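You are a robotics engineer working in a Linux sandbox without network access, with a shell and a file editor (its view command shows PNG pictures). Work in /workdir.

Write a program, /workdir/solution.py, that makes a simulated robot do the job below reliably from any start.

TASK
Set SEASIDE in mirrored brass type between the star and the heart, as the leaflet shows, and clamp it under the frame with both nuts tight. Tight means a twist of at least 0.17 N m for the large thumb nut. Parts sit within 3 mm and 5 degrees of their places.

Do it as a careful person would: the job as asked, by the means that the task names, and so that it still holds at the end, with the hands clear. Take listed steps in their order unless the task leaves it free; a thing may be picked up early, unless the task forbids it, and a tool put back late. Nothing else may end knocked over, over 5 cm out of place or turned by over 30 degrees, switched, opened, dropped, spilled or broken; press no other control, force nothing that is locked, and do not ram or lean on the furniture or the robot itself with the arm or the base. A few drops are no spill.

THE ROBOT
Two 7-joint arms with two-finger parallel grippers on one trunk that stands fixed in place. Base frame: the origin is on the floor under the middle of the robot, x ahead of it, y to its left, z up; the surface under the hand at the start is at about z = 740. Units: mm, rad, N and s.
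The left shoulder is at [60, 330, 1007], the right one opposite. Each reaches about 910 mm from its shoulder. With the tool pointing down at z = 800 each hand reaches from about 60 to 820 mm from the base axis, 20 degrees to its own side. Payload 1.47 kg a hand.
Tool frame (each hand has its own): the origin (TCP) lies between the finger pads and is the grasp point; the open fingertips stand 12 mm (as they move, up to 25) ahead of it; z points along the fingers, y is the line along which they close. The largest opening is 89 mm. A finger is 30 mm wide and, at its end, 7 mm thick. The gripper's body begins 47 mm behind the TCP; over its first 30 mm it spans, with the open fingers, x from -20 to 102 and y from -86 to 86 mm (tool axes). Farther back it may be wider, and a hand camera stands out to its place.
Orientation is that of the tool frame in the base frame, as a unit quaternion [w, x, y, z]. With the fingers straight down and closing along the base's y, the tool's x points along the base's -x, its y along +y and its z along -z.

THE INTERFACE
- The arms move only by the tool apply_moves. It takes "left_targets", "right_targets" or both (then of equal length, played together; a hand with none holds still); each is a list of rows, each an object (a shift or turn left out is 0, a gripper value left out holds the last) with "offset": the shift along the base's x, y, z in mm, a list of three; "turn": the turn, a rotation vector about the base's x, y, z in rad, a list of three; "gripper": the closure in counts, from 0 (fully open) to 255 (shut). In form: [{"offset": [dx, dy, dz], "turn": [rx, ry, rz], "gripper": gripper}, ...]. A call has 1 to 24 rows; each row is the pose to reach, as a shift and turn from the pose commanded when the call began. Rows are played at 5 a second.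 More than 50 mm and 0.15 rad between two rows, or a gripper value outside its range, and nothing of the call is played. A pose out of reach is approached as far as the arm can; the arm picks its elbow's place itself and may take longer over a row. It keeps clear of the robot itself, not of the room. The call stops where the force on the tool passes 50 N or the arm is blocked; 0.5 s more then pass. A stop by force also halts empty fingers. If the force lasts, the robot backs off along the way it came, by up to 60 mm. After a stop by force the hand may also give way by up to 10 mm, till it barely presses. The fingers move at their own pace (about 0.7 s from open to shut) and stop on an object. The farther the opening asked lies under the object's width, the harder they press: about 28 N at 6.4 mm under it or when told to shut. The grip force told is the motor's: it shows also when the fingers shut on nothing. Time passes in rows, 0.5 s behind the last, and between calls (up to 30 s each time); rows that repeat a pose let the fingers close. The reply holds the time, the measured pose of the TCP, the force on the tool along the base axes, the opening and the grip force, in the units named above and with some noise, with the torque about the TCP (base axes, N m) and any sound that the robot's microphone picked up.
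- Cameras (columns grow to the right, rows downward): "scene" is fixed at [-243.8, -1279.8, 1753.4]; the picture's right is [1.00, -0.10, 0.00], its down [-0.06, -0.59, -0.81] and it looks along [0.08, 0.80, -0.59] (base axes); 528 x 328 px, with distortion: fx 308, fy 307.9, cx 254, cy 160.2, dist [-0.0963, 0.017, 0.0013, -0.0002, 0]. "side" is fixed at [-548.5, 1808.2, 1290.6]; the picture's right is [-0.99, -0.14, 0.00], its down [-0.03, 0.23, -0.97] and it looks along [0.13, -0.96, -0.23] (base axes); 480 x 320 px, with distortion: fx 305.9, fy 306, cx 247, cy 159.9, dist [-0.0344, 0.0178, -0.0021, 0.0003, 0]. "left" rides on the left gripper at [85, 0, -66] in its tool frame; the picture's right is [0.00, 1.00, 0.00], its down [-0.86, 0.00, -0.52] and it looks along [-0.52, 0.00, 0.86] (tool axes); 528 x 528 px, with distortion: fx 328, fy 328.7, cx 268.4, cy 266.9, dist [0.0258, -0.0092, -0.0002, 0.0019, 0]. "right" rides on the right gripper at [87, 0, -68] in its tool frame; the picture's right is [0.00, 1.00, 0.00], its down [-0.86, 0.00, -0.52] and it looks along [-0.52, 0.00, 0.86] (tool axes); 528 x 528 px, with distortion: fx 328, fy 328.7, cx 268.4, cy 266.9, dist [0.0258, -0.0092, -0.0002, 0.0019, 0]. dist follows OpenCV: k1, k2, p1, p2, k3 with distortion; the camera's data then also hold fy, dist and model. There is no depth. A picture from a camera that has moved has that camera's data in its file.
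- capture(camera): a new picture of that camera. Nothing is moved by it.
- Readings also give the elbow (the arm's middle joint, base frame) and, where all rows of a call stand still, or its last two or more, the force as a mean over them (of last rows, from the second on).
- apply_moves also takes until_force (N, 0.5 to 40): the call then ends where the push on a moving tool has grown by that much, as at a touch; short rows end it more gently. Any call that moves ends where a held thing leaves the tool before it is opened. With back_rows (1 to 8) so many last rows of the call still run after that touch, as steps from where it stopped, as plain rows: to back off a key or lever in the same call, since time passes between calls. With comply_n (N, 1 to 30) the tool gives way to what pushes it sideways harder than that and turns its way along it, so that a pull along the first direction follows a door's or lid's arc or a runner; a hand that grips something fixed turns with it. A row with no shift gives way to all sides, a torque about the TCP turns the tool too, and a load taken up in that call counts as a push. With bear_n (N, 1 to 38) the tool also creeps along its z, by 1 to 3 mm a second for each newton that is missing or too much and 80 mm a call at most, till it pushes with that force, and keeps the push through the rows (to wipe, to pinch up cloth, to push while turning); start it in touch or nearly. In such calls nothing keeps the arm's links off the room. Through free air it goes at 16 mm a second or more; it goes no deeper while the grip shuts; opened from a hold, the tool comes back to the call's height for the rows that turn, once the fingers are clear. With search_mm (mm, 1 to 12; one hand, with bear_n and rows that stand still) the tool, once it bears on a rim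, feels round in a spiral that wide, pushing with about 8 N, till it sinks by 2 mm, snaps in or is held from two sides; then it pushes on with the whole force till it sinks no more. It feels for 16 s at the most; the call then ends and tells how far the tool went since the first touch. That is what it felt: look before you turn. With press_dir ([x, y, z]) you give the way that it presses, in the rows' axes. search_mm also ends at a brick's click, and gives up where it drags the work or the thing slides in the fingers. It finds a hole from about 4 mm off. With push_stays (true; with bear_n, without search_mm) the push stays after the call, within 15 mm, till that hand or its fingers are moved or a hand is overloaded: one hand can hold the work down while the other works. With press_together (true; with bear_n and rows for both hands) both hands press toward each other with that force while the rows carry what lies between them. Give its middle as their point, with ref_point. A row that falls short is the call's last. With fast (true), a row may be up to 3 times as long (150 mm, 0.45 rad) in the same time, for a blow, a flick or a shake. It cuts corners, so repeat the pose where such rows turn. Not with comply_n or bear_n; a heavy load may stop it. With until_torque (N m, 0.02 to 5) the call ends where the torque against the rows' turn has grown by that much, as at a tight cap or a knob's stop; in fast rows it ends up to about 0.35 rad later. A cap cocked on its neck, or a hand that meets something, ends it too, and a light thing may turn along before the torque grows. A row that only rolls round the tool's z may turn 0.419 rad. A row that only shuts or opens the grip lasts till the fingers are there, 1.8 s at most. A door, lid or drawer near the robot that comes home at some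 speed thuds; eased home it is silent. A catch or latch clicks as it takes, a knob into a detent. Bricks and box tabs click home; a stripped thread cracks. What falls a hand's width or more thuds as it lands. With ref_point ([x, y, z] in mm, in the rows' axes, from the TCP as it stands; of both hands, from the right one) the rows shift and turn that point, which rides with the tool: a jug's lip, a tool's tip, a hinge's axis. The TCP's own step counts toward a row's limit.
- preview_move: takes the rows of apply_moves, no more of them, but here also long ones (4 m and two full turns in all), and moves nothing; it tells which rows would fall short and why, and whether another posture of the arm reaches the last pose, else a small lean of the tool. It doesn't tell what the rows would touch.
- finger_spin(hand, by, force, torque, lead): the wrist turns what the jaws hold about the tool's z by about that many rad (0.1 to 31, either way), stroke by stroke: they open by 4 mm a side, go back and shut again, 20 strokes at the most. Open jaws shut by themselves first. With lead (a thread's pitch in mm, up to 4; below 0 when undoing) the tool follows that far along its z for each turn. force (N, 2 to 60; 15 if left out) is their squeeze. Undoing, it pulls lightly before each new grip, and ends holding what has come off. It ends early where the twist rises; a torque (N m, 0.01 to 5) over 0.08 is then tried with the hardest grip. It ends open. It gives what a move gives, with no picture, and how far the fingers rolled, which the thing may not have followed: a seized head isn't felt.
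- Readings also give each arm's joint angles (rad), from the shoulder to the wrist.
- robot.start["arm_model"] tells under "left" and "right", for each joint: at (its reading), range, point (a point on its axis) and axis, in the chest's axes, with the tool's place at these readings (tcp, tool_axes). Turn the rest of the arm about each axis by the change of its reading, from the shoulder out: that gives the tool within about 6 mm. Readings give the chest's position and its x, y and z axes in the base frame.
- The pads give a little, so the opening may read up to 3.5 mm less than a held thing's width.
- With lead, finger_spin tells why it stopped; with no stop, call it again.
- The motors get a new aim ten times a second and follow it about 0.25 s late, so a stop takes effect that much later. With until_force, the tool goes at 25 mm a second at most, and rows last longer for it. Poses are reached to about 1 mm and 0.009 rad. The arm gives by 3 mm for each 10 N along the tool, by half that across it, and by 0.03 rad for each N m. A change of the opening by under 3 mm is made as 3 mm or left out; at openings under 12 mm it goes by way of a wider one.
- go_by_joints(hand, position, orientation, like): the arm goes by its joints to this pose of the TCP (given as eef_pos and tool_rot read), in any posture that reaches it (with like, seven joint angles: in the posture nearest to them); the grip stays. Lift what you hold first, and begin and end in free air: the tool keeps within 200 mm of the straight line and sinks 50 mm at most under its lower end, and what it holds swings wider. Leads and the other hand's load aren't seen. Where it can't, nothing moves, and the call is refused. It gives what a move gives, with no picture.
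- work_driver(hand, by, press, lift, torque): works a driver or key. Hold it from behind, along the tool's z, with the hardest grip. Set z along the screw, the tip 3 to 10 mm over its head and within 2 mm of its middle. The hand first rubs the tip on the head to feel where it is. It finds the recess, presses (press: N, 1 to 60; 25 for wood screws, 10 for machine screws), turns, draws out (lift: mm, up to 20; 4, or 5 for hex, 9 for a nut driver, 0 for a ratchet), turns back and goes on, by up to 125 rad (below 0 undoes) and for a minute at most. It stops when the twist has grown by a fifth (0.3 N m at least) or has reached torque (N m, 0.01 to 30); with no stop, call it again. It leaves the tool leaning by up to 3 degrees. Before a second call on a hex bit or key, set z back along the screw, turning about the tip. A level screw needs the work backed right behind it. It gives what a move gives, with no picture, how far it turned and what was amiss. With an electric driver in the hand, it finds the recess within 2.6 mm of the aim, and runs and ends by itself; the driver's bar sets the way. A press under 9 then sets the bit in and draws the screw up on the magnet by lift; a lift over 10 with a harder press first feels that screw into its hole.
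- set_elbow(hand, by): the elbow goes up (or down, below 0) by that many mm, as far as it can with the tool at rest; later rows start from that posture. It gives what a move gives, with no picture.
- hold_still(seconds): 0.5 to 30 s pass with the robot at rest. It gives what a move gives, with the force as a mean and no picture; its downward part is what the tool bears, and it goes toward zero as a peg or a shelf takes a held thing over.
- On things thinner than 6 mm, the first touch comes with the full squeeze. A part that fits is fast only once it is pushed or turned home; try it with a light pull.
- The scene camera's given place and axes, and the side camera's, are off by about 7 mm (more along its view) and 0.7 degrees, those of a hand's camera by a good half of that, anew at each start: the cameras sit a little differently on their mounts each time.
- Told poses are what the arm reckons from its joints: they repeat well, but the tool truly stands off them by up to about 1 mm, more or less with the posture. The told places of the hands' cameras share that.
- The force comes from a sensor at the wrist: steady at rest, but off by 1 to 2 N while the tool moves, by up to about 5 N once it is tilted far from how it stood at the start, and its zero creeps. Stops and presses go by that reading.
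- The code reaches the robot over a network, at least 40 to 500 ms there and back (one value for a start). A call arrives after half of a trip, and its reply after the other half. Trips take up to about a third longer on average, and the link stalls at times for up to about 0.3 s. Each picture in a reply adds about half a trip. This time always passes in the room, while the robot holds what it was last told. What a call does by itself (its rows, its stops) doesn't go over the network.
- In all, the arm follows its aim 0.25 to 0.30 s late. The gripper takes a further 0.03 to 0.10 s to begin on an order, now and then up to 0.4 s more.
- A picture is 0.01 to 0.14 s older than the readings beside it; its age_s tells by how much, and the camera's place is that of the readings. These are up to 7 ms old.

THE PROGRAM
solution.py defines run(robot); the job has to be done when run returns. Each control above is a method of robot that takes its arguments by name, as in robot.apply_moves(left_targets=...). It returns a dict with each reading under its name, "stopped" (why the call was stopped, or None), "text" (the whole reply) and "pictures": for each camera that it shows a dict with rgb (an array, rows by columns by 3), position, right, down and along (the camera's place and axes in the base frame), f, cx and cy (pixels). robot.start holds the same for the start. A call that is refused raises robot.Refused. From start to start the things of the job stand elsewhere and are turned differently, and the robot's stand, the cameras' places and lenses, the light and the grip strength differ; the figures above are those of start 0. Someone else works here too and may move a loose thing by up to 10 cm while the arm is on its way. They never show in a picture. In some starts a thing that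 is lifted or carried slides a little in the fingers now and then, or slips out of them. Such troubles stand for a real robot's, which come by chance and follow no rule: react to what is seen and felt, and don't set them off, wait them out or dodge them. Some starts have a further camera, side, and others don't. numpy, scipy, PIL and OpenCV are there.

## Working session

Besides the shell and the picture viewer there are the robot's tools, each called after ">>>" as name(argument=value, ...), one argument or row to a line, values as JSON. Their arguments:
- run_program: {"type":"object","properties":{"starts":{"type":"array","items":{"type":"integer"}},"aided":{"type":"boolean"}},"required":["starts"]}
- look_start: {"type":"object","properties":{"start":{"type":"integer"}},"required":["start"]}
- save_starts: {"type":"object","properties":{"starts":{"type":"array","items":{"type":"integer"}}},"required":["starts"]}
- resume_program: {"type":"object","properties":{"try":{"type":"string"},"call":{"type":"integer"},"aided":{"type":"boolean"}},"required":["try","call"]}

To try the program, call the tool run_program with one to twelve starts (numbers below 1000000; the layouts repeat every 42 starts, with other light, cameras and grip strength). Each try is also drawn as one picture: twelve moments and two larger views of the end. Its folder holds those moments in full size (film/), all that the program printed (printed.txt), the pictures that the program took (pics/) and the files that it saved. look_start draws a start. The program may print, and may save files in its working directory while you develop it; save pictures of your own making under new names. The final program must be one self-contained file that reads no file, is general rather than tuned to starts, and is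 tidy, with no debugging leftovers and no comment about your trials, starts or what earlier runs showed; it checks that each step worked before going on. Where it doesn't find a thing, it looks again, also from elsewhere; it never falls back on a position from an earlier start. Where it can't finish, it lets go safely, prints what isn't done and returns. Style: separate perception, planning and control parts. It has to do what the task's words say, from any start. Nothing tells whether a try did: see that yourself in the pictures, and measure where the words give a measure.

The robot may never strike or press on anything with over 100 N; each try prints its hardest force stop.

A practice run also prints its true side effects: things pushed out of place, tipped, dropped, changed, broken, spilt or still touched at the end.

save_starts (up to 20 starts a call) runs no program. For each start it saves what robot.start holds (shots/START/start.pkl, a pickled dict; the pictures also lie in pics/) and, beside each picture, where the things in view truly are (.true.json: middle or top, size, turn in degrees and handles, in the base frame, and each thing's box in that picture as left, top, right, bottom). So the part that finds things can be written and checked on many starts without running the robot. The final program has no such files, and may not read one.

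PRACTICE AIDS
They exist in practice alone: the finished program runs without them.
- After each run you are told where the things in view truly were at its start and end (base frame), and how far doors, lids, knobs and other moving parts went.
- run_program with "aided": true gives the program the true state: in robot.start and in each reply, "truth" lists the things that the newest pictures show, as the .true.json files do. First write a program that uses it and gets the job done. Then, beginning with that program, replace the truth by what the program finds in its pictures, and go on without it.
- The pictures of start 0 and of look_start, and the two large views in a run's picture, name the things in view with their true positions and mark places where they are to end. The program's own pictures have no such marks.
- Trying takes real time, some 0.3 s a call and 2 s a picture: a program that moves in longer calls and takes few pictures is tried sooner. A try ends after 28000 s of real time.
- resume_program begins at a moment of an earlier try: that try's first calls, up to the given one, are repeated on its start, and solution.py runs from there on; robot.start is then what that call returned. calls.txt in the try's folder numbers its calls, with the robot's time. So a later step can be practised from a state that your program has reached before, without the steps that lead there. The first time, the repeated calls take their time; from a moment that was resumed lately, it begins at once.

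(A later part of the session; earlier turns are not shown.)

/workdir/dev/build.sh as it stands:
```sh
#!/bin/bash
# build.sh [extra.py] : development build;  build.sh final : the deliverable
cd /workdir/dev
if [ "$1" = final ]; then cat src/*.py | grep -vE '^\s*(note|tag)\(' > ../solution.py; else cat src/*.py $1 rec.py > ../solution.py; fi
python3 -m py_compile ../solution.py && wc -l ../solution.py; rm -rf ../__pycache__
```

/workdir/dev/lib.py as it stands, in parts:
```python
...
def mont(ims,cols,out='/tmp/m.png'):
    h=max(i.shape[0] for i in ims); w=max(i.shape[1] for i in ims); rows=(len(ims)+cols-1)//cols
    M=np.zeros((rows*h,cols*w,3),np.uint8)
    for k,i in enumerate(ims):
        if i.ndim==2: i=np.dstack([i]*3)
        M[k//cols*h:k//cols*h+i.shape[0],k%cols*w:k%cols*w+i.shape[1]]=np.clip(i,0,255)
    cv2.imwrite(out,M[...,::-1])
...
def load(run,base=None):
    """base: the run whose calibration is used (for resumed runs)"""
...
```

View /workdir/runs/039_start223/film.png

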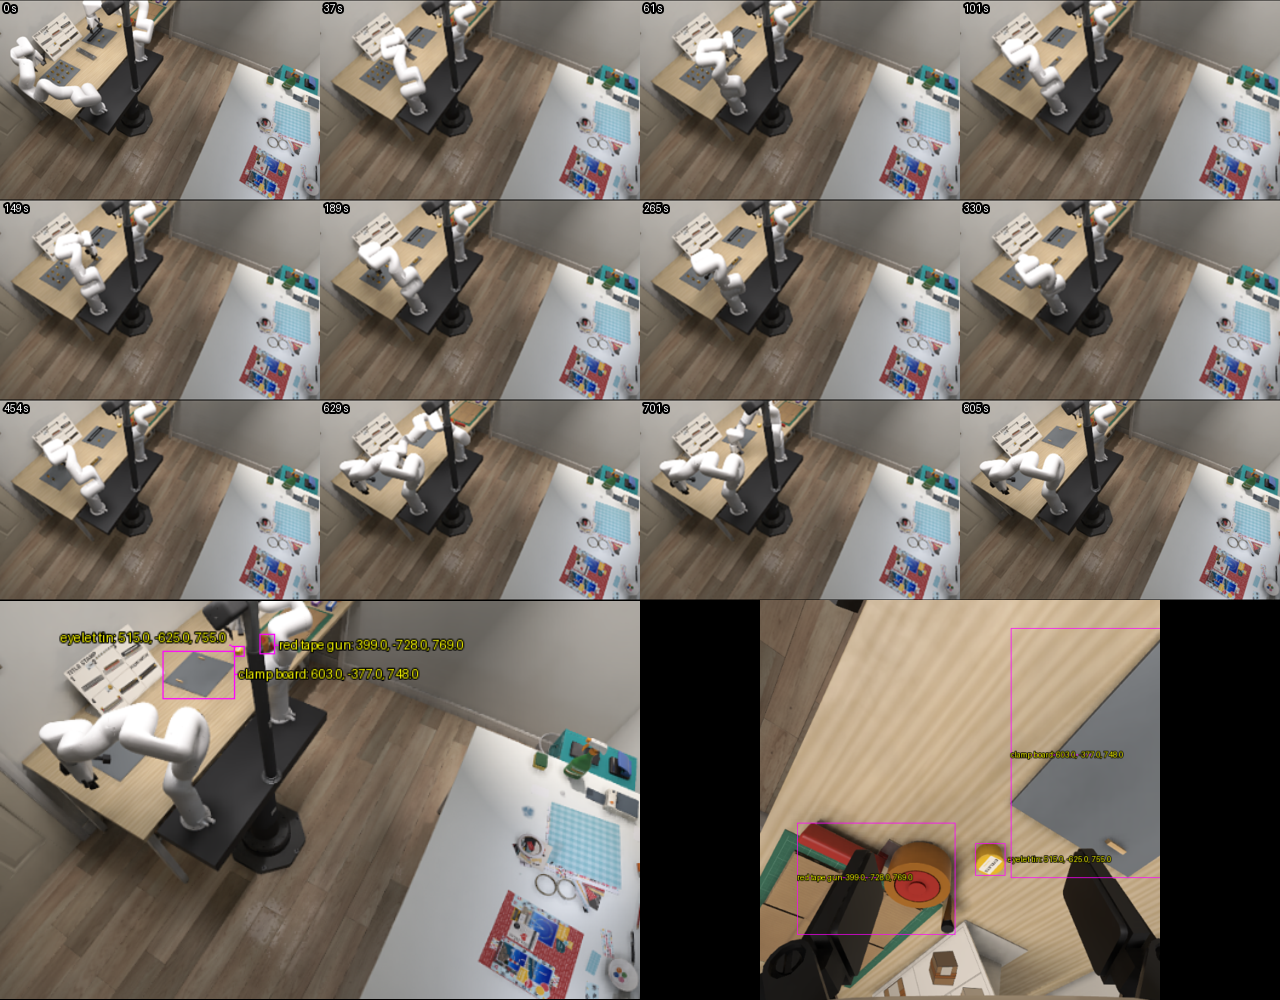

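```bash
cd /workdir; ls; ls runs/039_start223 runs/039_start223/pics | head -20; ls runs | head -12; ls dev | tr '\n' ' '; ls /tmp/*.png | head -40
```

```text
dev
pics
runs
shots
solution.py
start0
summ.py
runs/039_start223:
calls.txt
film
film.png
log.pkl
pics
printed.txt
snap.pkl
solution.py
trace.txt

runs/039_start223/pics:
000_left.json
000_left.png
000_right.json
000_right.png
000_scene.json
000_scene.png
000_side.json
000_side.png
004_start3
005_start0
006_start0
007_start0
008_start101
008_start102
008_start103
008_start109
008_start111
008_start114
009_start0
010_start0
base.py build.sh cal1.pkl cal1.py cal2.pkl cal3.pkl cal4.pkl e1.py e2.py e3.py e4.py e5.py ed.py end.py faults.py glyphs.pkl lib.py mont.py plan_all.py py rec.py resume.sh sm.sh src t1.py t10.py t11.py t12.py t13.py t14.py t15.py t16.py t17.py t18.py t19.py t2.py t20.py t21.py t22.py t23.py t24.py t25.py t26.py t27.py t28.py t29.py t3.py t4.py t5.py t6.py t7.py t8.py t9.py tr.sh vis.py /tmp/a.png
/tmp/b.png
/tmp/m.png
```

```bash
cd /workdir/dev; cat > /tmp/b.py <<'E'
from lib import *
V=load('039_start223'); ks=sorted(V)
print([(k,V[k].side) for k in ks[:8]])
mont([V[k].rgb for k in ks[:5]]+[V[ks[-1]].rgb],3)
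E
./py /tmp/b.py; ls ../runs/039_start223/film ../pics | head -30
```

```text
[(4, 'right'), (7, 'right'), (11, 'left'), (14, 'left'), (17, 'left'), (21, 'left'), (34, 'left'), (37, 'left')]
../pics:

../runs/039_start223/film:
00_0s.png
01_37s.png
02_61s.png
03_101s.png
04_149s.png
05_189s.png
06_265s.png
07_330s.png
08_454s.png
09_629s.png
10_701s.png
11_805s.png
```

View /tmp/m.png

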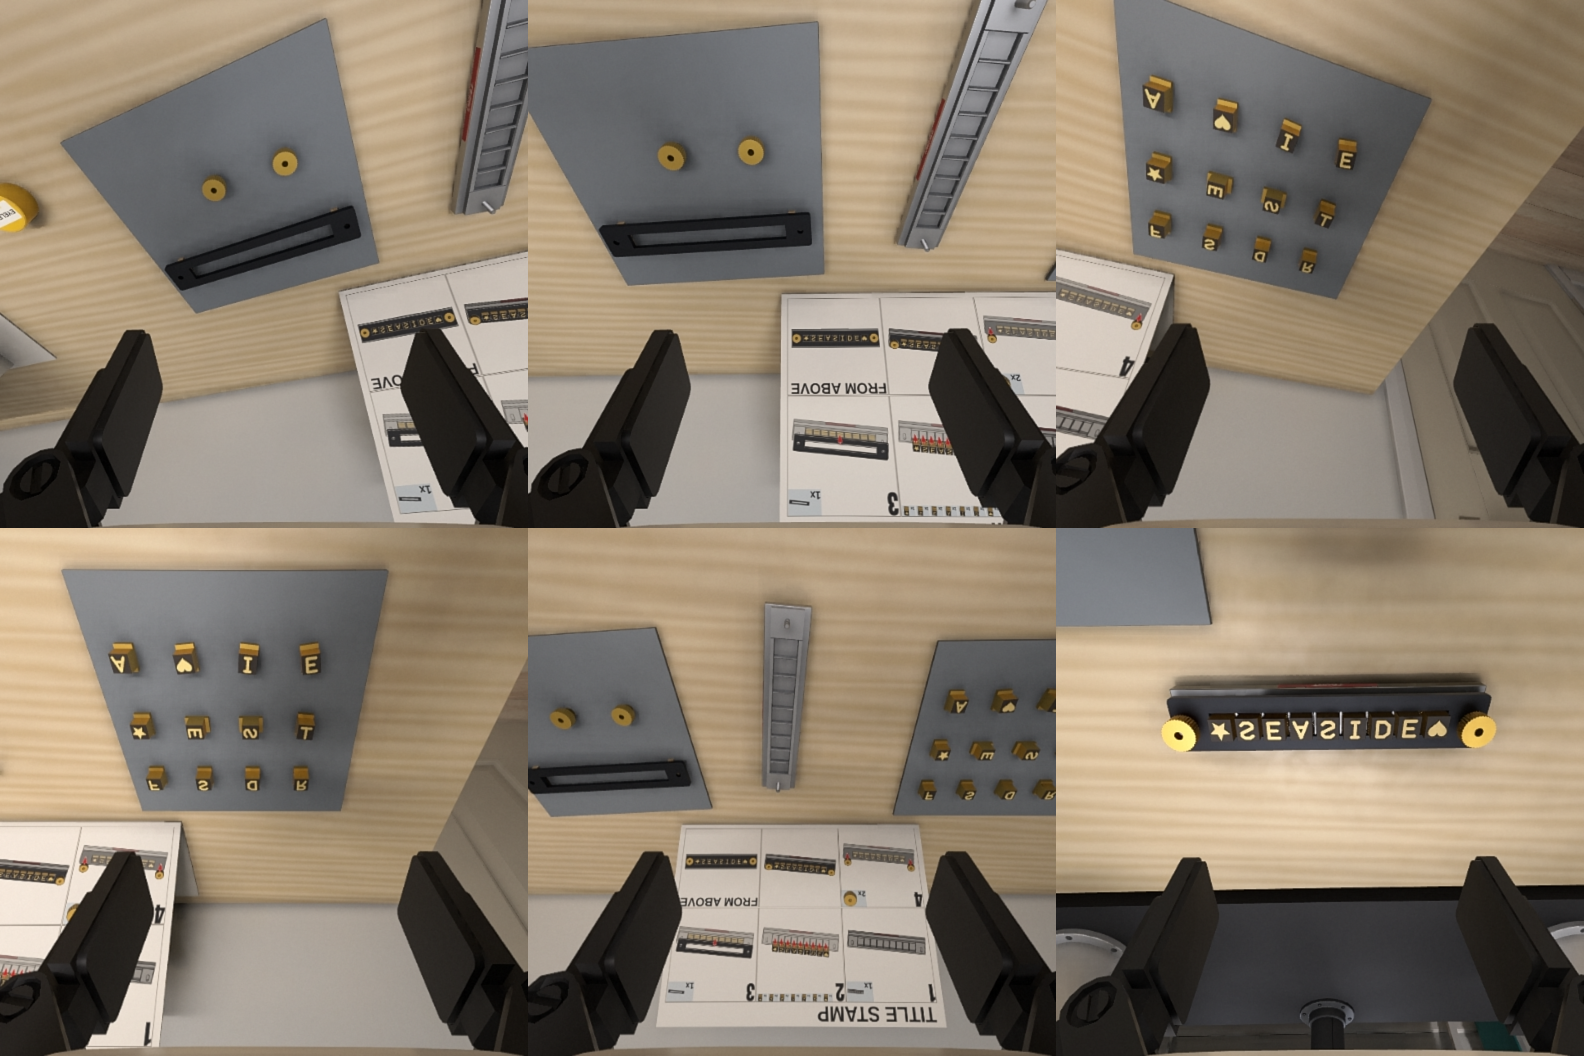

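```bash
cd /workdir/dev; rm -rf /tmp/src_039; cp -r src /tmp/src_039; ./build.sh final; awk 'length>120' ../solution.py; grep -nE "truth|note\(|tag\(|open\(['\"]|pickle|_tb|__import__" ../solution.py; tail -52 ../solution.py
```

```text
1935 ../solution.py

    def check_work(self):
        arm, bench = self.right, self.bench
        away = 0 if bench.holder[0, 1] > 0 else pi
        arm.travel(bench.holder @ turn(z=away) @ shift(0, 0, 210) @ attitude(-pi / 2))
        arm.open(OPEN)
        view = arm.look()
        if len(self.read_row(view)) < len(ROW):
            raise Setback('not every type is seen in its place')
        if not all(shows_nut(view, self.nut_seat(end)) for end in (-1, 1)):
            raise Setback('not both nuts are seen on their studs')

    def withdraw(self):
        self.park(self.left)
        self.park(self.right)

    # ---- Running the steps ----

    def attempt(self, step, *arguments):
        for count in range(1, ATTEMPTS + 1):
            self.retrying = count > 1
            try:
                self.let_go()
                if self.holder_astray:
                    self.place_holder()
                    self.find_front()
                    self.holder_astray = False
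                return getattr(self, step)(*arguments)
            except SETBACKS:
                if count == ATTEMPTS:
                    raise

    def work(self):
        while self.steps:
            self.attempt(*self.steps[0][1:])
            self.steps.pop(0)

    def give_up(self):
        self.holder_astray = False
        with suppress(*SETBACKS):
            self.attempt('withdraw')


def run(robot):
    job = Job(robot)
    try:
        job.work()
        print('SEASIDE is set and clamped.')
    except SETBACKS as setback:
        job.give_up()
        print(f'Stopped, because {setback}.')
        print('Not done:', '; '.join(step[0] for step in job.steps))
```

>>> run_program(
  starts=[318,319,320,321,322,323,324,325,326,327,328,329],
)

```text
start 318: the program ran to its end; ended at 857 s after 415 calls; force stops 0; side effects: none; picture: runs/040_start318/film.png
truly, at the start (base frame, mm): type holder middle [673.0, -57.0, 760.0], turned 166.0 degrees; star type middle [721.0, 174.0, 760.0], turned 157.0 degrees; letter s type middle [784.0, 228.0, 760.0], turned 90.0 degrees; letter e type middle [640.0, 348.0, 760.0], turned -82.0 degrees; letter a type middle [640.0, 168.0, 760.0], turned -90.0 degrees; letter s type middle [712.0, 288.0, 760.0], turned 0.0 degrees; letter i type middle [640.0, 288.0, 760.0], turned -96.0 degrees; letter d type middle [784.0, 288.0, 760.0], turned 90.0 degrees; letter e type middle [712.0, 228.0, 760.0], turned -180.0 degrees; heart type middle [640.0, 228.0, 760.0], turned -85.0 degrees; clamp frame middle [757.0, -357.0, 759.0], turned -92.0 degrees; large thumb nut middle [665.0, -275.0, 758.0], turned -113.0 degrees; large thumb nut middle [657.0, -363.0, 758.0], turned -92.0 degrees
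truly, at the end (base frame, mm): type holder middle [401.0, -3.0, 760.0], turned 90.0 degrees; star type middle [401.0, 81.0, 766.0], turned 90.0 degrees; letter s type middle [401.0, 59.0, 766.0], turned 90.0 degrees; letter e type middle [402.0, 39.0, 766.0], turned 90.0 degrees; letter a type middle [401.0, 17.0, 766.0], turned 90.0 degrees; clamp frame middle [402.0, -4.0, 763.0], turned -90.0 degrees; large thumb nut middle [401.0, 109.0, 777.0], turned -135.0 degrees; large thumb nut middle [401.0, -115.0, 777.0], turned -114.0 degrees; red tape gun middle [499.0, -678.0, 769.0], turned 0.0 degrees; eyelet tin middle [615.0, -575.0, 755.0], turned -84.0 degrees; brown carton left bottom flap middle [388.0, -850.0, 750.0], turned to 0.0 degrees (shut 90.0, open 0.0)
truly, parts that move: brown carton left bottom flap turns from 90 (shut) to 0 (open) degrees: 0 at the start, 0 to 0 on the way, 0 at the end
SEASIDE is set and clamped.

start 319: the program ran to its end; ended at 636 s after 408 calls; force stops 0; side effects: none; picture: runs/040_start319/film.png
truly, at the start (base frame, mm): type holder middle [663.0, -120.0, 760.0], turned 162.0 degrees; star type middle [671.0, 121.0, 760.0], turned -8.0 degrees; letter s type middle [752.0, 160.0, 760.0], turned 175.0 degrees; letter e type middle [590.0, 298.0, 760.0], turned -82.0 degrees; letter a type middle [590.0, 118.0, 760.0], turned -90.0 degrees; letter s type middle [662.0, 238.0, 760.0], turned 0.0 degrees; letter i type middle [590.0, 238.0, 760.0], turned -96.0 degrees; letter d type middle [734.0, 238.0, 760.0], turned 90.0 degrees; letter e type middle [662.0, 178.0, 760.0], turned -180.0 degrees; heart type middle [590.0, 178.0, 760.0], turned -85.0 degrees; clamp frame middle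 [716.0, -412.0, 759.0], turned -88.0 degrees; large thumb nut middle [614.0, -346.0, 758.0], turned -88.0 degrees; large thumb nut middle [617.0, -394.0, 758.0], turned -90.0 degrees; letter t type middle [662.0, 298.0, 760.0], turned 85.0 degrees; type board middle [660.0, 220.0, 744.0], turned -90.0 degrees
truly, at the end (base frame, mm): type holder middle [402.0, -7.0, 760.0], turned 89.0 degrees; star type middle [403.0, 78.0, 766.0], turned 89.0 degrees; letter s type middle [403.0, 56.0, 766.0], turned 89.0 degrees; letter e type middle [402.0, 35.0, 766.0], turned 90.0 degrees; letter a type middle [402.0, 14.0, 766.0], turned 89.0 degrees; letter s type middle [402.0, -7.0, 766.0], turned 89.0 degrees; letter i type middle [402.0, -28.0, 766.0], turned -91.0 degrees; letter d type middle [402.0, -49.0, 766.0], turned 89.0 degrees; letter e type middle [401.0, -70.0, 766.0], turned 90.0 degrees; heart type middle [401.0, -92.0, 766.0], turned 89.0 degrees; clamp frame middle [403.0, -7.0, 763.0], turned -91.0 degrees; eyelet tin middle [565.0, -625.0, 755.0], turned -84.0 degrees; red tape gun middle [449.0, -727.0, 769.0], turned 0.0 degrees; clamp board middle [661.0, -414.0, 748.0], turned -88.0 degrees; letter t type middle [662.0, 298.0, 760.0], turned 85.0 degrees
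SEASIDE is set and clamped.

start 320: the program ran to its end; ended at 643 s after 382 calls; force stops 0; side effects: none; picture: runs/040_start320/film.png
truly, at the start (base frame, mm): type holder middle [566.0, -9.0, 760.0], turned 29.0 degrees; star type middle [624.0, 235.0, 760.0], turned -36.0 degrees; letter s type middle [684.0, 278.0, 760.0], turned 90.0 degrees; letter e type middle [540.0, 398.0, 760.0], turned -82.0 degrees; letter a type middle [540.0, 218.0, 760.0], turned -90.0 degrees; letter s type middle [612.0, 338.0, 760.0], turned 0.0 degrees; letter i type middle [540.0, 338.0, 760.0], turned -96.0 degrees; letter d type middle [684.0, 338.0, 760.0], turned 90.0 degrees; letter e type middle [612.0, 278.0, 760.0], turned -180.0 degrees; heart type middle [540.0, 278.0, 760.0], turned -85.0 degrees; clamp frame middle [655.0, -301.0, 759.0], turned -85.0 degrees; large thumb nut middle [550.0, -240.0, 758.0], turned -85.0 degrees; large thumb nut middle [556.0, -320.0, 758.0], turned -85.0 degrees; letter t type middle [612.0, 398.0, 760.0], turned 85.0 degrees; type board middle [610.0, 320.0, 744.0], turned -90.0 degrees; letter r type middle [684.0, 398.0, 760.0], turned -90.0 degrees
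truly, at the end (base frame, mm): type holder middle [400.0, 3.0, 760.0], turned 86.0 degrees; star type middle [407.0, 87.0, 766.0], turned 86.0 degrees; letter s type middle [400.0, 3.0, 766.0], turned 86.0 degrees; letter e type middle [404.0, 45.0, 766.0], turned 86.0 degrees; letter a type middle [402.0, 24.0, 766.0], turned 86.0 degrees; letter s type middle [405.0, 66.0, 766.0], turned 86.0 degrees; letter i type middle [399.0, -18.0, 766.0], turned -95.0 degrees; letter d type middle [397.0, -38.0, 766.0], turned 86.0 degrees; letter e type middle [395.0, -60.0, 766.0], turned 86.0 degrees; heart type middle [394.0, -81.0, 766.0], turned 86.0 degrees; clamp frame middle [400.0, 3.0, 763.0], turned -94.0 degrees; large thumb nut middle [409.0, 115.0, 777.0], turned -106.0 degrees; red tape gun middle [399.0, -628.0, 769.0], turned 0.0 degrees; eyelet tin middle [515.0, -525.0, 755.0], turned -84.0 degrees; letter t type middle [612.0, 398.0, 760.0], turned 85.0 degrees; clamp board middle [600.0, -306.0, 748.0], turned -85.0 degrees
SEASIDE is set and clamped.

start 321: the program ran to its end; ended at 718 s after 453 calls; force stops 0; side effects: none; picture: runs/040_start321/film.png
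truly, at the start (base frame, mm): type holder middle [611.0, -84.0, 760.0], turned 147.0 degrees; star type middle [612.0, 118.0, 760.0], turned -90.0 degrees; letter s type middle [684.0, 178.0, 760.0], turned 90.0 degrees; letter e type middle [540.0, 298.0, 760.0], turned -82.0 degrees; letter a type middle [540.0, 118.0, 760.0], turned -90.0 degrees; letter s type middle [612.0, 238.0, 760.0], turned 0.0 degrees; letter i type middle [540.0, 238.0, 760.0], turned -96.0 degrees; letter d type middle [700.0, 246.0, 760.0], turned -45.0 degrees; letter e type middle [612.0, 178.0, 760.0], turned -180.0 degrees; heart type middle [540.0, 178.0, 760.0], turned -85.0 degrees; clamp frame middle [667.0, -379.0, 759.0], turned -90.0 degrees; large thumb nut middle [568.0, -308.0, 758.0], turned -90.0 degrees; large thumb nut middle [555.0, -363.0, 758.0], turned 75.0 degrees; letter t type middle [612.0, 298.0, 760.0], turned 85.0 degrees; type board middle [610.0, 220.0, 744.0], turned -90.0 degrees; clamp board middle [612.0, -379.0, 748.0], turned -90.0 degrees
truly, at the end (base frame, mm): type holder middle [401.0, -7.0, 760.0], turned 90.0 degrees; star type middle [401.0, 77.0, 766.0], turned 89.0 degrees; letter s type middle [401.0, -6.0, 766.0], turned 90.0 degrees; letter e type middle [401.0, -70.0, 766.0], turned 90.0 degrees; letter a type middle [401.0, 14.0, 766.0], turned 90.0 degrees; letter s type middle [402.0, 57.0, 766.0], turned 90.0 degrees; letter i type middle [401.0, -27.0, 766.0], turned -90.0 degrees; letter d type middle [401.0, -49.0, 766.0], turned 90.0 degrees; letter e type middle [401.0, 36.0, 766.0], turned 90.0 degrees; heart type middle [401.0, -91.0, 766.0], turned 89.0 degrees; clamp frame middle [401.0, -7.0, 763.0], turned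 -90.0 degrees; large thumb nut middle [402.0, 105.0, 777.0], turned -118.0 degrees; large thumb nut middle [400.0, -119.0, 777.0], turned 54.0 degrees; eyelet tin middle [515.0, -625.0, 755.0], turned -84.0 degrees; red tape gun middle [399.0, -728.0, 769.0], turned 0.0 degrees; clamp board middle [612.0, -379.0, 748.0], turned -90.0 degrees
SEASIDE is set and clamped.

start 322: the program ran to its end; ended at 667 s after 405 calls; force stops 0; side effects: none; picture: runs/040_start322/film.png
truly, at the start (base frame, mm): type holder middle [663.0, -19.0, 760.0], turned 163.0 degrees; star type middle [662.0, 118.0, 760.0], turned -90.0 degrees; letter s type middle [734.0, 178.0, 760.0], turned 90.0 degrees; letter e type middle [590.0, 298.0, 760.0], turned -82.0 degrees; letter a type middle [581.0, 120.0, 760.0], turned 107.0 degrees; letter s type middle [662.0, 238.0, 760.0], turned 0.0 degrees; letter i type middle [590.0, 238.0, 760.0], turned -96.0 degrees; letter d type middle [734.0, 238.0, 760.0], turned 90.0 degrees; letter e type middle [662.0, 178.0, 760.0], turned -180.0 degrees; heart type middle [590.0, 178.0, 760.0], turned -85.0 degrees; clamp frame middle [706.0, -366.0, 759.0], turned -84.0 degrees; large thumb nut middle [599.0, -307.0, 758.0], turned -84.0 degrees; large thumb nut middle [603.0, -363.0, 758.0], turned -61.0 degrees; letter t type middle [662.0, 298.0, 760.0], turned 85.0 degrees; type board middle [660.0, 220.0, 744.0], turned -90.0 degrees; letter r type middle [734.0, 298.0, 760.0], turned -90.0 degrees
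truly, at the end (base frame, mm): type holder middle [401.0, -6.0, 760.0], turned 89.0 degrees; star type middle [402.0, 78.0, 766.0], turned 89.0 degrees; letter s type middle [401.0, -7.0, 766.0], turned 89.0 degrees; letter e type middle [402.0, 36.0, 766.0], turned 89.0 degrees; letter a type middle [401.0, 15.0, 766.0], turned 89.0 degrees; letter s type middle [402.0, 57.0, 766.0], turned 89.0 degrees; letter i type middle [400.0, -28.0, 766.0], turned -91.0 degrees; letter d type middle [400.0, -49.0, 766.0], turned 89.0 degrees; letter e type middle [400.0, -70.0, 766.0], turned 89.0 degrees; heart type middle [400.0, -91.0, 766.0], turned 89.0 degrees; clamp frame middle [401.0, -7.0, 763.0], turned -91.0 degrees; large thumb nut middle [402.0, 106.0, 777.0], turned -105.0 degrees; large thumb nut middle [399.0, -118.0, 777.0], turned -82.0 degrees; eyelet tin middle [565.0, -625.0, 755.0], turned -84.0 degrees; red tape gun middle [449.0, -727.0, 769.0], turned 0.0 degrees; clamp board middle [651.0, -372.0, 748.0], turned -84.0 degrees
SEASIDE is set and clamped.

start 323: the program ran to its end; ended at 746 s after 429 calls; force stops 0; side effects: none; picture: runs/040_start323/film.png
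truly, at the start (base frame, mm): type holder middle [696.0, -12.0, 760.0], turned -134.0 degrees; star type middle [712.0, 168.0, 760.0], turned -90.0 degrees; letter s type middle [784.0, 228.0, 760.0], turned 90.0 degrees; letter e type middle [640.0, 348.0, 760.0], turned -82.0 degrees; letter a type middle [640.0, 168.0, 760.0], turned -90.0 degrees; letter s type middle [712.0, 288.0, 760.0], turned 0.0 degrees; letter i type middle [640.0, 288.0, 760.0], turned -96.0 degrees; letter d type middle [784.0, 288.0, 760.0], turned 90.0 degrees; letter e type middle [712.0, 228.0, 760.0], turned -180.0 degrees; heart type middle [640.0, 228.0, 760.0], turned -85.0 degrees; clamp frame middle [758.0, -344.0, 759.0], turned -95.0 degrees; large thumb nut middle [658.0, -276.0, 758.0], turned -33.0 degrees; large thumb nut middle [669.0, -320.0, 758.0], turned 175.0 degrees; letter t type middle [712.0, 348.0, 760.0], turned 85.0 degrees; type board middle [710.0, 270.0, 744.0], turned -90.0 degrees; clamp board middle [703.0, -340.0, 748.0], turned -95.0 degrees
truly, at the end (base frame, mm): type holder middle [401.0, -4.0, 760.0], turned -91.0 degrees; star type middle [400.0, -88.0, 766.0], turned -91.0 degrees; letter s type middle [400.0, -67.0, 766.0], turned 89.0 degrees; letter e type middle [401.0, 59.0, 766.0], turned -90.0 degrees; letter a type middle [401.0, -24.0, 766.0], turned -91.0 degrees; letter s type middle [401.0, -4.0, 766.0], turned 89.0 degrees; letter i type middle [401.0, 18.0, 766.0], turned -91.0 degrees; letter d type middle [401.0, 38.0, 766.0], turned -91.0 degrees; letter e type middle [401.0, -46.0, 766.0], turned -91.0 degrees; heart type middle [401.0, 80.0, 766.0], turned -91.0 degrees; clamp frame middle [401.0, -4.0, 763.0],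 turned -91.0 degrees; red tape gun middle [499.0, -677.0, 769.0], turned 0.0 degrees; eyelet tin middle [615.0, -575.0, 755.0], turned -84.0 degrees; brown carton left bottom flap middle [388.0, -850.0, 750.0], turned to 0.0 degrees (shut 90.0, open 0.0)
truly, parts that move: brown carton left bottom flap turns from 90 (shut) to 0 (open) degrees: 0 at the start, 0 to 0 on the way, 0 at the end
SEASIDE is set and clamped.

start 324: the program ran to its end; ended at 598 s after 380 calls; force stops 0; side effects: none; picture: runs/040_start324/film.png
truly, at the start (base frame, mm): type holder middle [608.0, -72.0, 760.0], turned 174.0 degrees; star type middle [611.0, 134.0, 760.0], turned -170.0 degrees; letter s type middle [684.0, 178.0, 760.0], turned 90.0 degrees; letter e type middle [540.0, 298.0, 760.0], turned -82.0 degrees; letter a type middle [540.0, 118.0, 760.0], turned -90.0 degrees; letter s type middle [604.0, 223.0, 760.0], turned 153.0 degrees; letter i type middle [540.0, 238.0, 760.0], turned -96.0 degrees; letter d type middle [700.0, 224.0, 760.0], turned 169.0 degrees; letter e type middle [612.0, 178.0, 760.0], turned -180.0 degrees; heart type middle [556.0, 189.0, 760.0], turned -87.0 degrees; clamp frame middle [662.0, -340.0, 756.0], turned 109.0 degrees; large thumb nut middle [540.0, -275.0, 758.0], turned -87.0 degrees; large thumb nut middle [544.0, -355.0, 758.0], turned -87.0 degrees; clamp board middle [589.0, -343.0, 748.0], turned -87.0 degrees; type board middle [610.0, 220.0, 744.0], turned -90.0 degrees; letter t type middle [612.0, 298.0, 760.0], turned 85.0 degrees
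truly, at the end (base frame, mm): type holder middle [400.0, -4.0, 760.0], turned -91.0 degrees; star type middle [399.0, -88.0, 766.0], turned -90.0 degrees; letter s type middle [400.0, -4.0, 766.0], turned 90.0 degrees; letter e type middle [400.0, 59.0, 766.0], turned -90.0 degrees; letter a type middle [400.0, -25.0, 766.0], turned -90.0 degrees; letter s type middle [399.0, -66.0, 766.0], turned 90.0 degrees; letter i type middle [400.0, 18.0, 766.0], turned -91.0 degrees; letter d type middle [400.0, 38.0, 766.0], turned -90.0 degrees; letter e type middle [399.0, -46.0, 766.0], turned -91.0 degrees; heart type middle [400.0, 81.0, 766.0], turned -91.0 degrees; clamp frame middle [400.0, -3.0, 763.0], turned 90.0 degrees; large thumb nut middle [399.0, -116.0, 777.0], turned -112.0 degrees; large thumb nut middle [401.0, 108.0, 777.0], turned -110.0 degrees; eyelet tin middle [515.0, -625.0, 755.0], turned -84.0 degrees; red tape gun middle [399.0, -728.0, 769.0], turned 0.0 degrees; clamp board middle [589.0, -343.0, 748.0], turned -87.0 degrees
SEASIDE is set and clamped.

start 325: the program ran to its end; ended at 645 s after 385 calls; force stops 0; side effects: none; picture: runs/040_start325/film.png
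truly, at the start (base frame, mm): type holder middle [603.0, -20.0, 760.0], turned 7.0 degrees; star type middle [612.0, 168.0, 760.0], turned -90.0 degrees; letter s type middle [684.0, 228.0, 760.0], turned 90.0 degrees; letter e type middle [554.0, 363.0, 760.0], turned -149.0 degrees; letter a type middle [540.0, 168.0, 760.0], turned -90.0 degrees; letter s type middle [612.0, 288.0, 760.0], turned 0.0 degrees; letter i type middle [552.0, 300.0, 760.0], turned 49.0 degrees; letter d type middle [704.0, 298.0, 760.0], turned -112.0 degrees; letter e type middle [612.0, 228.0, 760.0], turned -180.0 degrees; heart type middle [540.0, 228.0, 760.0], turned -85.0 degrees; clamp frame middle [647.0, -365.0, 759.0], turned -89.0 degrees; large thumb nut middle [545.0, -298.0, 758.0], turned -89.0 degrees; large thumb nut middle [547.0, -378.0, 758.0], turned -89.0 degrees; type board middle [610.0, 270.0, 744.0], turned -90.0 degrees; letter t type middle [612.0, 348.0, 760.0], turned 85.0 degrees; clamp board middle [592.0, -367.0, 748.0], turned -89.0 degrees
truly, at the end (base frame, mm): type holder middle [399.0, -7.0, 760.0], turned 90.0 degrees; star type middle [400.0, 78.0, 766.0], turned 90.0 degrees; letter s type middle [399.0, -7.0, 766.0], turned 90.0 degrees; letter e type middle [399.0, 35.0, 766.0], turned 90.0 degrees; letter a type middle [399.0, 14.0, 766.0], turned 90.0 degrees; letter s type middle [400.0, 56.0, 766.0], turned 90.0 degrees; letter i type middle [399.0, -27.0, 766.0], turned 90.0 degrees; letter d type middle [399.0, -49.0, 766.0], turned 90.0 degrees; letter e type middle [399.0, -70.0, 766.0], turned 90.0 degrees; heart type middle [399.0, -91.0, 766.0], turned 90.0 degrees; clamp frame middle [400.0, -7.0, 763.0], turned -90.0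 degrees; large thumb nut middle [400.0, 105.0, 777.0], turned -111.0 degrees; large thumb nut middle [399.0, -119.0, 777.0], turned -111.0 degrees; eyelet tin middle [515.0, -575.0, 755.0], turned -84.0 degrees; red tape gun middle [399.0, -678.0, 769.0], turned 0.0 degrees; clamp board middle [592.0, -367.0, 748.0], turned -89.0 degrees
SEASIDE is set and clamped.

start 326: the program ran to its end; ended at 890 s after 431 calls; force stops 0; side effects: none; picture: runs/040_start326/film.png
truly, at the start (base frame, mm): type holder middle [694.0, -75.0, 760.0], turned -11.0 degrees; star type middle [722.0, 185.0, 760.0], turned 127.0 degrees; letter s type middle [784.0, 228.0, 760.0], turned 90.0 degrees; letter e type middle [651.0, 365.0, 760.0], turned 75.0 degrees; letter a type middle [640.0, 168.0, 760.0], turned -90.0 degrees; letter s type middle [712.0, 288.0, 760.0], turned 0.0 degrees; letter i type middle [642.0, 270.0, 760.0], turned 37.0 degrees; letter d type middle [784.0, 288.0, 760.0], turned 90.0 degrees; letter e type middle [712.0, 228.0, 760.0], turned -180.0 degrees; heart type middle [640.0, 228.0, 760.0], turned -85.0 degrees; clamp frame middle [751.0, -341.0, 759.0], turned -82.0 degrees; large thumb nut middle [642.0, -286.0, 758.0], turned -82.0 degrees; large thumb nut middle [668.0, -331.0, 758.0], turned 160.0 degrees; type board middle [710.0, 270.0, 744.0], turned -90.0 degrees; letter t type middle [712.0, 348.0, 760.0], turned 85.0 degrees; letter r type middle [784.0, 348.0, 760.0], turned -90.0 degrees
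truly, at the end (base frame, mm): type holder middle [400.0, -5.0, 760.0], turned -90.0 degrees; star type middle [400.0, -89.0, 766.0], turned -90.0 degrees; letter s type middle [400.0, -68.0, 766.0], turned 90.0 degrees; letter e type middle [400.0, -47.0, 766.0], turned -90.0 degrees; letter a type middle [400.0, -26.0, 766.0], turned -90.0 degrees; letter s type middle [400.0, -4.0, 766.0], turned -90.0 degrees; letter i type middle [400.0, 16.0, 766.0], turned 90.0 degrees; letter d type middle [400.0, 37.0, 766.0], turned -90.0 degrees; letter e type middle [401.0, 58.0, 766.0], turned -91.0 degrees; heart type middle [401.0, 79.0, 766.0], turned -90.0 degrees; clamp frame middle [400.0, -5.0, 763.0], turned -90.0 degrees; large thumb nut middle [400.0, -117.0, 777.0], turned -103.0 degrees; large thumb nut middle [401.0, 107.0, 777.0], turned 138.0 degrees; red tape gun middle [499.0, -677.0, 769.0], turned 0.0 degrees; eyelet tin middle [615.0, -575.0, 755.0], turned -84.0 degrees; brown carton left bottom flap middle [388.0, -850.0, 750.0], turned to 0.0 degrees (shut 90.0, open 0.0)
truly, parts that move: brown carton left bottom flap turns from 90 (shut) to 0 (open) degrees: 0 at the start, 0 to 0 on the way, 0 at the end
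SEASIDE is set and clamped.

start 327: the program ran to its end; ended at 786 s after 427 calls; force stops 0; side effects: none; picture: runs/040_start327/film.png
truly, at the start (base frame, mm): type holder middle [545.0, -93.0, 760.0], turned 117.0 degrees; star type middle [612.0, 118.0, 760.0], turned -90.0 degrees; letter s type middle [684.0, 178.0, 760.0], turned 90.0 degrees; letter e type middle [540.0, 298.0, 760.0], turned -82.0 degrees; letter a type middle [540.0, 118.0, 760.0], turned -90.0 degrees; letter s type middle [612.0, 238.0, 760.0], turned 0.0 degrees; letter i type middle [540.0, 238.0, 760.0], turned -96.0 degrees; letter d type middle [684.0, 238.0, 760.0], turned 90.0 degrees; letter e type middle [606.0, 194.0, 760.0], turned 131.0 degrees; heart type middle [540.0, 178.0, 760.0], turned -85.0 degrees; clamp frame middle [664.0, -388.0, 759.0], turned -89.0 degrees; large thumb nut middle [562.0, -330.0, 758.0], turned 177.0 degrees; large thumb nut middle [569.0, -374.0, 758.0], turned -52.0 degrees; letter t type middle [612.0, 298.0, 760.0], turned 85.0 degrees; clamp board middle [609.0, -389.0, 748.0], turned -89.0 degrees; type board middle [610.0, 220.0, 744.0], turned -90.0 degrees
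truly, at the end (base frame, mm): type holder middle [401.0, -8.0, 760.0], turned 90.0 degrees; star type middle [402.0, 76.0, 766.0], turned 90.0 degrees; letter s type middle [401.0, -8.0, 766.0], turned 90.0 degrees; letter e type middle [401.0, -71.0, 766.0], turned 90.0 degrees; letter a type middle [402.0, 13.0, 766.0], turned 90.0 degrees; letter s type middle [402.0, 55.0, 766.0], turned 90.0 degrees; letter i type middle [401.0, -29.0, 766.0], turned -90.0 degrees; letter d type middle [401.0, -50.0, 766.0], turned 90.0 degrees; letter e type middle [402.0, 34.0, 766.0], turned 90.0 degrees; heart type middle [401.0, -93.0, 766.0], turned 89.0 degrees; clamp frame middle [402.0, -8.0, 763.0], turned -90.0 degrees; eyelet tin middle [515.0, -625.0, 755.0], turned -84.0 degrees; red tape gun middle [399.0, -728.0, 769.0], turned 0.0 degrees; clamp board middle [609.0, -389.0, 748.0], turned -89.0 degrees; letter t type middle [612.0, 298.0, 760.0], turned 85.0 degrees; type board middle [610.0, 220.0, 744.0], turned -90.0 degrees
SEASIDE is set and clamped.

start 328: the program ran to its end; ended at 639 s after 395 calls; force stops 0; side effects: none; picture: runs/040_start328/film.png
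truly, at the start (base frame, mm): type holder middle [649.0, -19.0, 760.0], turned -1.0 degrees; star type middle [662.0, 218.0, 760.0], turned -90.0 degrees; letter s type middle [744.0, 295.0, 760.0], turned -155.0 degrees; letter e type middle [590.0, 398.0, 760.0], turned -82.0 degrees; letter a type middle [590.0, 218.0, 760.0], turned -90.0 degrees; letter s type middle [677.0, 339.0, 760.0], turned 155.0 degrees; letter i type middle [590.0, 338.0, 760.0], turned -96.0 degrees; letter d type middle [734.0, 338.0, 760.0], turned 90.0 degrees; letter e type middle [672.0, 290.0, 760.0], turned 66.0 degrees; heart type middle [590.0, 278.0, 760.0], turned -85.0 degrees; clamp frame middle [707.0, -248.0, 759.0], turned -86.0 degrees; large thumb nut middle [603.0, -184.0, 758.0], turned -86.0 degrees; large thumb nut middle [608.0, -264.0, 758.0], turned -86.0 degrees; type board middle [660.0, 320.0, 744.0], turned -90.0 degrees; letter t type middle [662.0, 398.0, 760.0], turned 85.0 degrees; letter f type middle [734.0, 218.0, 760.0], turned -90.0 degrees
truly, at the end (base frame, mm): type holder middle [401.0, 2.0, 760.0], turned 90.0 degrees; star type middle [401.0, 86.0, 766.0], turned 90.0 degrees; letter s type middle [401.0, 2.0, 766.0], turned -90.0 degrees; letter e type middle [401.0, 45.0, 766.0], turned 90.0 degrees; letter a type middle [401.0, 23.0, 766.0], turned 90.0 degrees; letter s type middle [401.0, 66.0, 766.0], turned 90.0 degrees; letter i type middle [401.0, -18.0, 766.0], turned -90.0 degrees; letter d type middle [401.0, -40.0, 766.0], turned 90.0 degrees; letter e type middle [401.0, -61.0, 766.0], turned 90.0 degrees; heart type middle [401.0, -82.0, 766.0], turned 90.0 degrees; clamp frame middle [402.0, 2.0, 763.0], turned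 -90.0 degrees; large thumb nut middle [401.0, 114.0, 777.0], turned -109.0 degrees; large thumb nut middle [401.0, -110.0, 777.0], turned -109.0 degrees; red tape gun middle [449.0, -628.0, 769.0], turned 0.0 degrees; eyelet tin middle [565.0, -525.0, 755.0], turned -84.0 degrees; letter t type middle [662.0, 398.0, 760.0], turned 85.0 degrees
truly, parts that move: brown carton left bottom flap turns from 90 (shut) to 0 (open) degrees: 0 at the start, 0 to 0 on the way, 0 at the end
SEASIDE is set and clamped.

start 329: the program ran to its end; ended at 685 s after 426 calls; force stops 0; side effects: none; picture: runs/040_start329/film.png
truly, at the start (base frame, mm): type holder middle [646.0, 36.0, 760.0], turned 82.0 degrees; star type middle [612.0, 218.0, 760.0], turned -90.0 degrees; letter s type middle [684.0, 278.0, 760.0], turned 90.0 degrees; letter e type middle [540.0, 398.0, 760.0], turned -82.0 degrees; letter a type middle [540.0, 218.0, 760.0], turned -90.0 degrees; letter s type middle [632.0, 355.0, 760.0], turned -96.0 degrees; letter i type middle [540.0, 338.0, 760.0], turned -96.0 degrees; letter d type middle [684.0, 338.0, 760.0], turned 90.0 degrees; letter e type middle [630.0, 272.0, 760.0], turned -59.0 degrees; heart type middle [540.0, 278.0, 760.0], turned -85.0 degrees; clamp frame middle [649.0, -278.0, 759.0], turned -89.0 degrees; large thumb nut middle [548.0, -209.0, 758.0], turned -89.0 degrees; large thumb nut middle [559.0, -262.0, 758.0], turned -91.0 degrees; letter t type middle [612.0, 398.0, 760.0], turned 85.0 degrees; type board middle [610.0, 320.0, 744.0], turned -90.0 degrees; letter r type middle [684.0, 398.0, 760.0], turned -90.0 degrees
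truly, at the end (base frame, mm): type holder middle [398.0, 5.0, 760.0], turned 90.0 degrees; star type middle [399.0, 89.0, 766.0], turned 90.0 degrees; letter s type middle [399.0, 5.0, 766.0], turned 89.0 degrees; letter e type middle [398.0, -58.0, 766.0], turned 90.0 degrees; letter a type middle [399.0, 26.0, 766.0], turned 90.0 degrees; letter s type middle [399.0, 68.0, 766.0], turned -90.0 degrees; letter i type middle [398.0, -16.0, 766.0], turned -91.0 degrees; letter d type middle [398.0, -37.0, 766.0], turned 90.0 degrees; letter e type middle [399.0, 47.0, 766.0], turned 90.0 degrees; heart type middle [398.0, -80.0, 766.0], turned 89.0 degrees; clamp frame middle [399.0, 5.0, 763.0], turned -90.0 degrees; large thumb nut middle [399.0, 117.0, 777.0], turned -114.0 degrees; large thumb nut middle [398.0, -107.0, 777.0], turned -117.0 degrees; red tape gun middle [399.0, -628.0, 769.0], turned 0.0 degrees; eyelet tin middle [515.0, -525.0, 755.0], turned -84.0 degrees; letter t type middle [612.0, 398.0, 760.0], turned 85.0 degrees
SEASIDE is set and clamped.
```

```bash
cd /workdir/runs; head -5 040_start318/calls.txt; tail -22 040_start318/calls.txt | cut -c1-220; ls 040_start318/pics | tail -4; cat > /workdir/dev/last.py <<'E'
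import sys,glob,cv2,numpy as np
ims=[]
for d in sorted(glob.glob('/workdir/runs/'+sys.argv[1]+'*')):
    f=sorted(glob.glob(d+'/pics/*_right.png'))[-1]; im=cv2.imread(f)[130:270,80:460]
    im=cv2.resize(im,None,fx=1.4,fy=1.4,interpolation=cv2.INTER_CUBIC); cv2.putText(im,d.split('/')[-1]+' '+f.split('/')[-1],(2,12),0,0.4,(0,0,255),1); ims.append(im)
while len(ims)%3: ims.append(ims[0]*0)
cv2.imwrite('/tmp/m.png',np.vstack([np.hstack(ims[i:i+3]) for i in range(0,len(ims),3)]))
E
python3 /workdir/dev/last.py 040
```

```text
1 6.7 s go_by_joints
2 9.5 s go_by_joints
3 10.9 s hold_still
4 11.4 s capture
5 13.9 s go_by_joints
394 815.9 s capture
395 818.0 s apply_moves
396 821.9 s apply_moves
397 824.0 s apply_moves
398 825.4 s apply_moves
399 826.5 s apply_moves
400 828.0 s apply_moves
401 829.7 s apply_moves
402 831.0 s apply_moves
403 835.8 s apply_moves
404 837.2 s apply_moves
405 838.6 s apply_moves
406 840.0 s apply_moves
407 841.4 s apply_moves
408 842.9 s hold_still
409 843.4 s capture
410 845.2 s apply_moves
411 846.9 s go_by_joints
412 848.5 s apply_moves
413 849.9 s hold_still
414 850.5 s capture
415 856.3 s go_by_joints
462_right.json
462_right.png
467_right.json
467_right.png
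```

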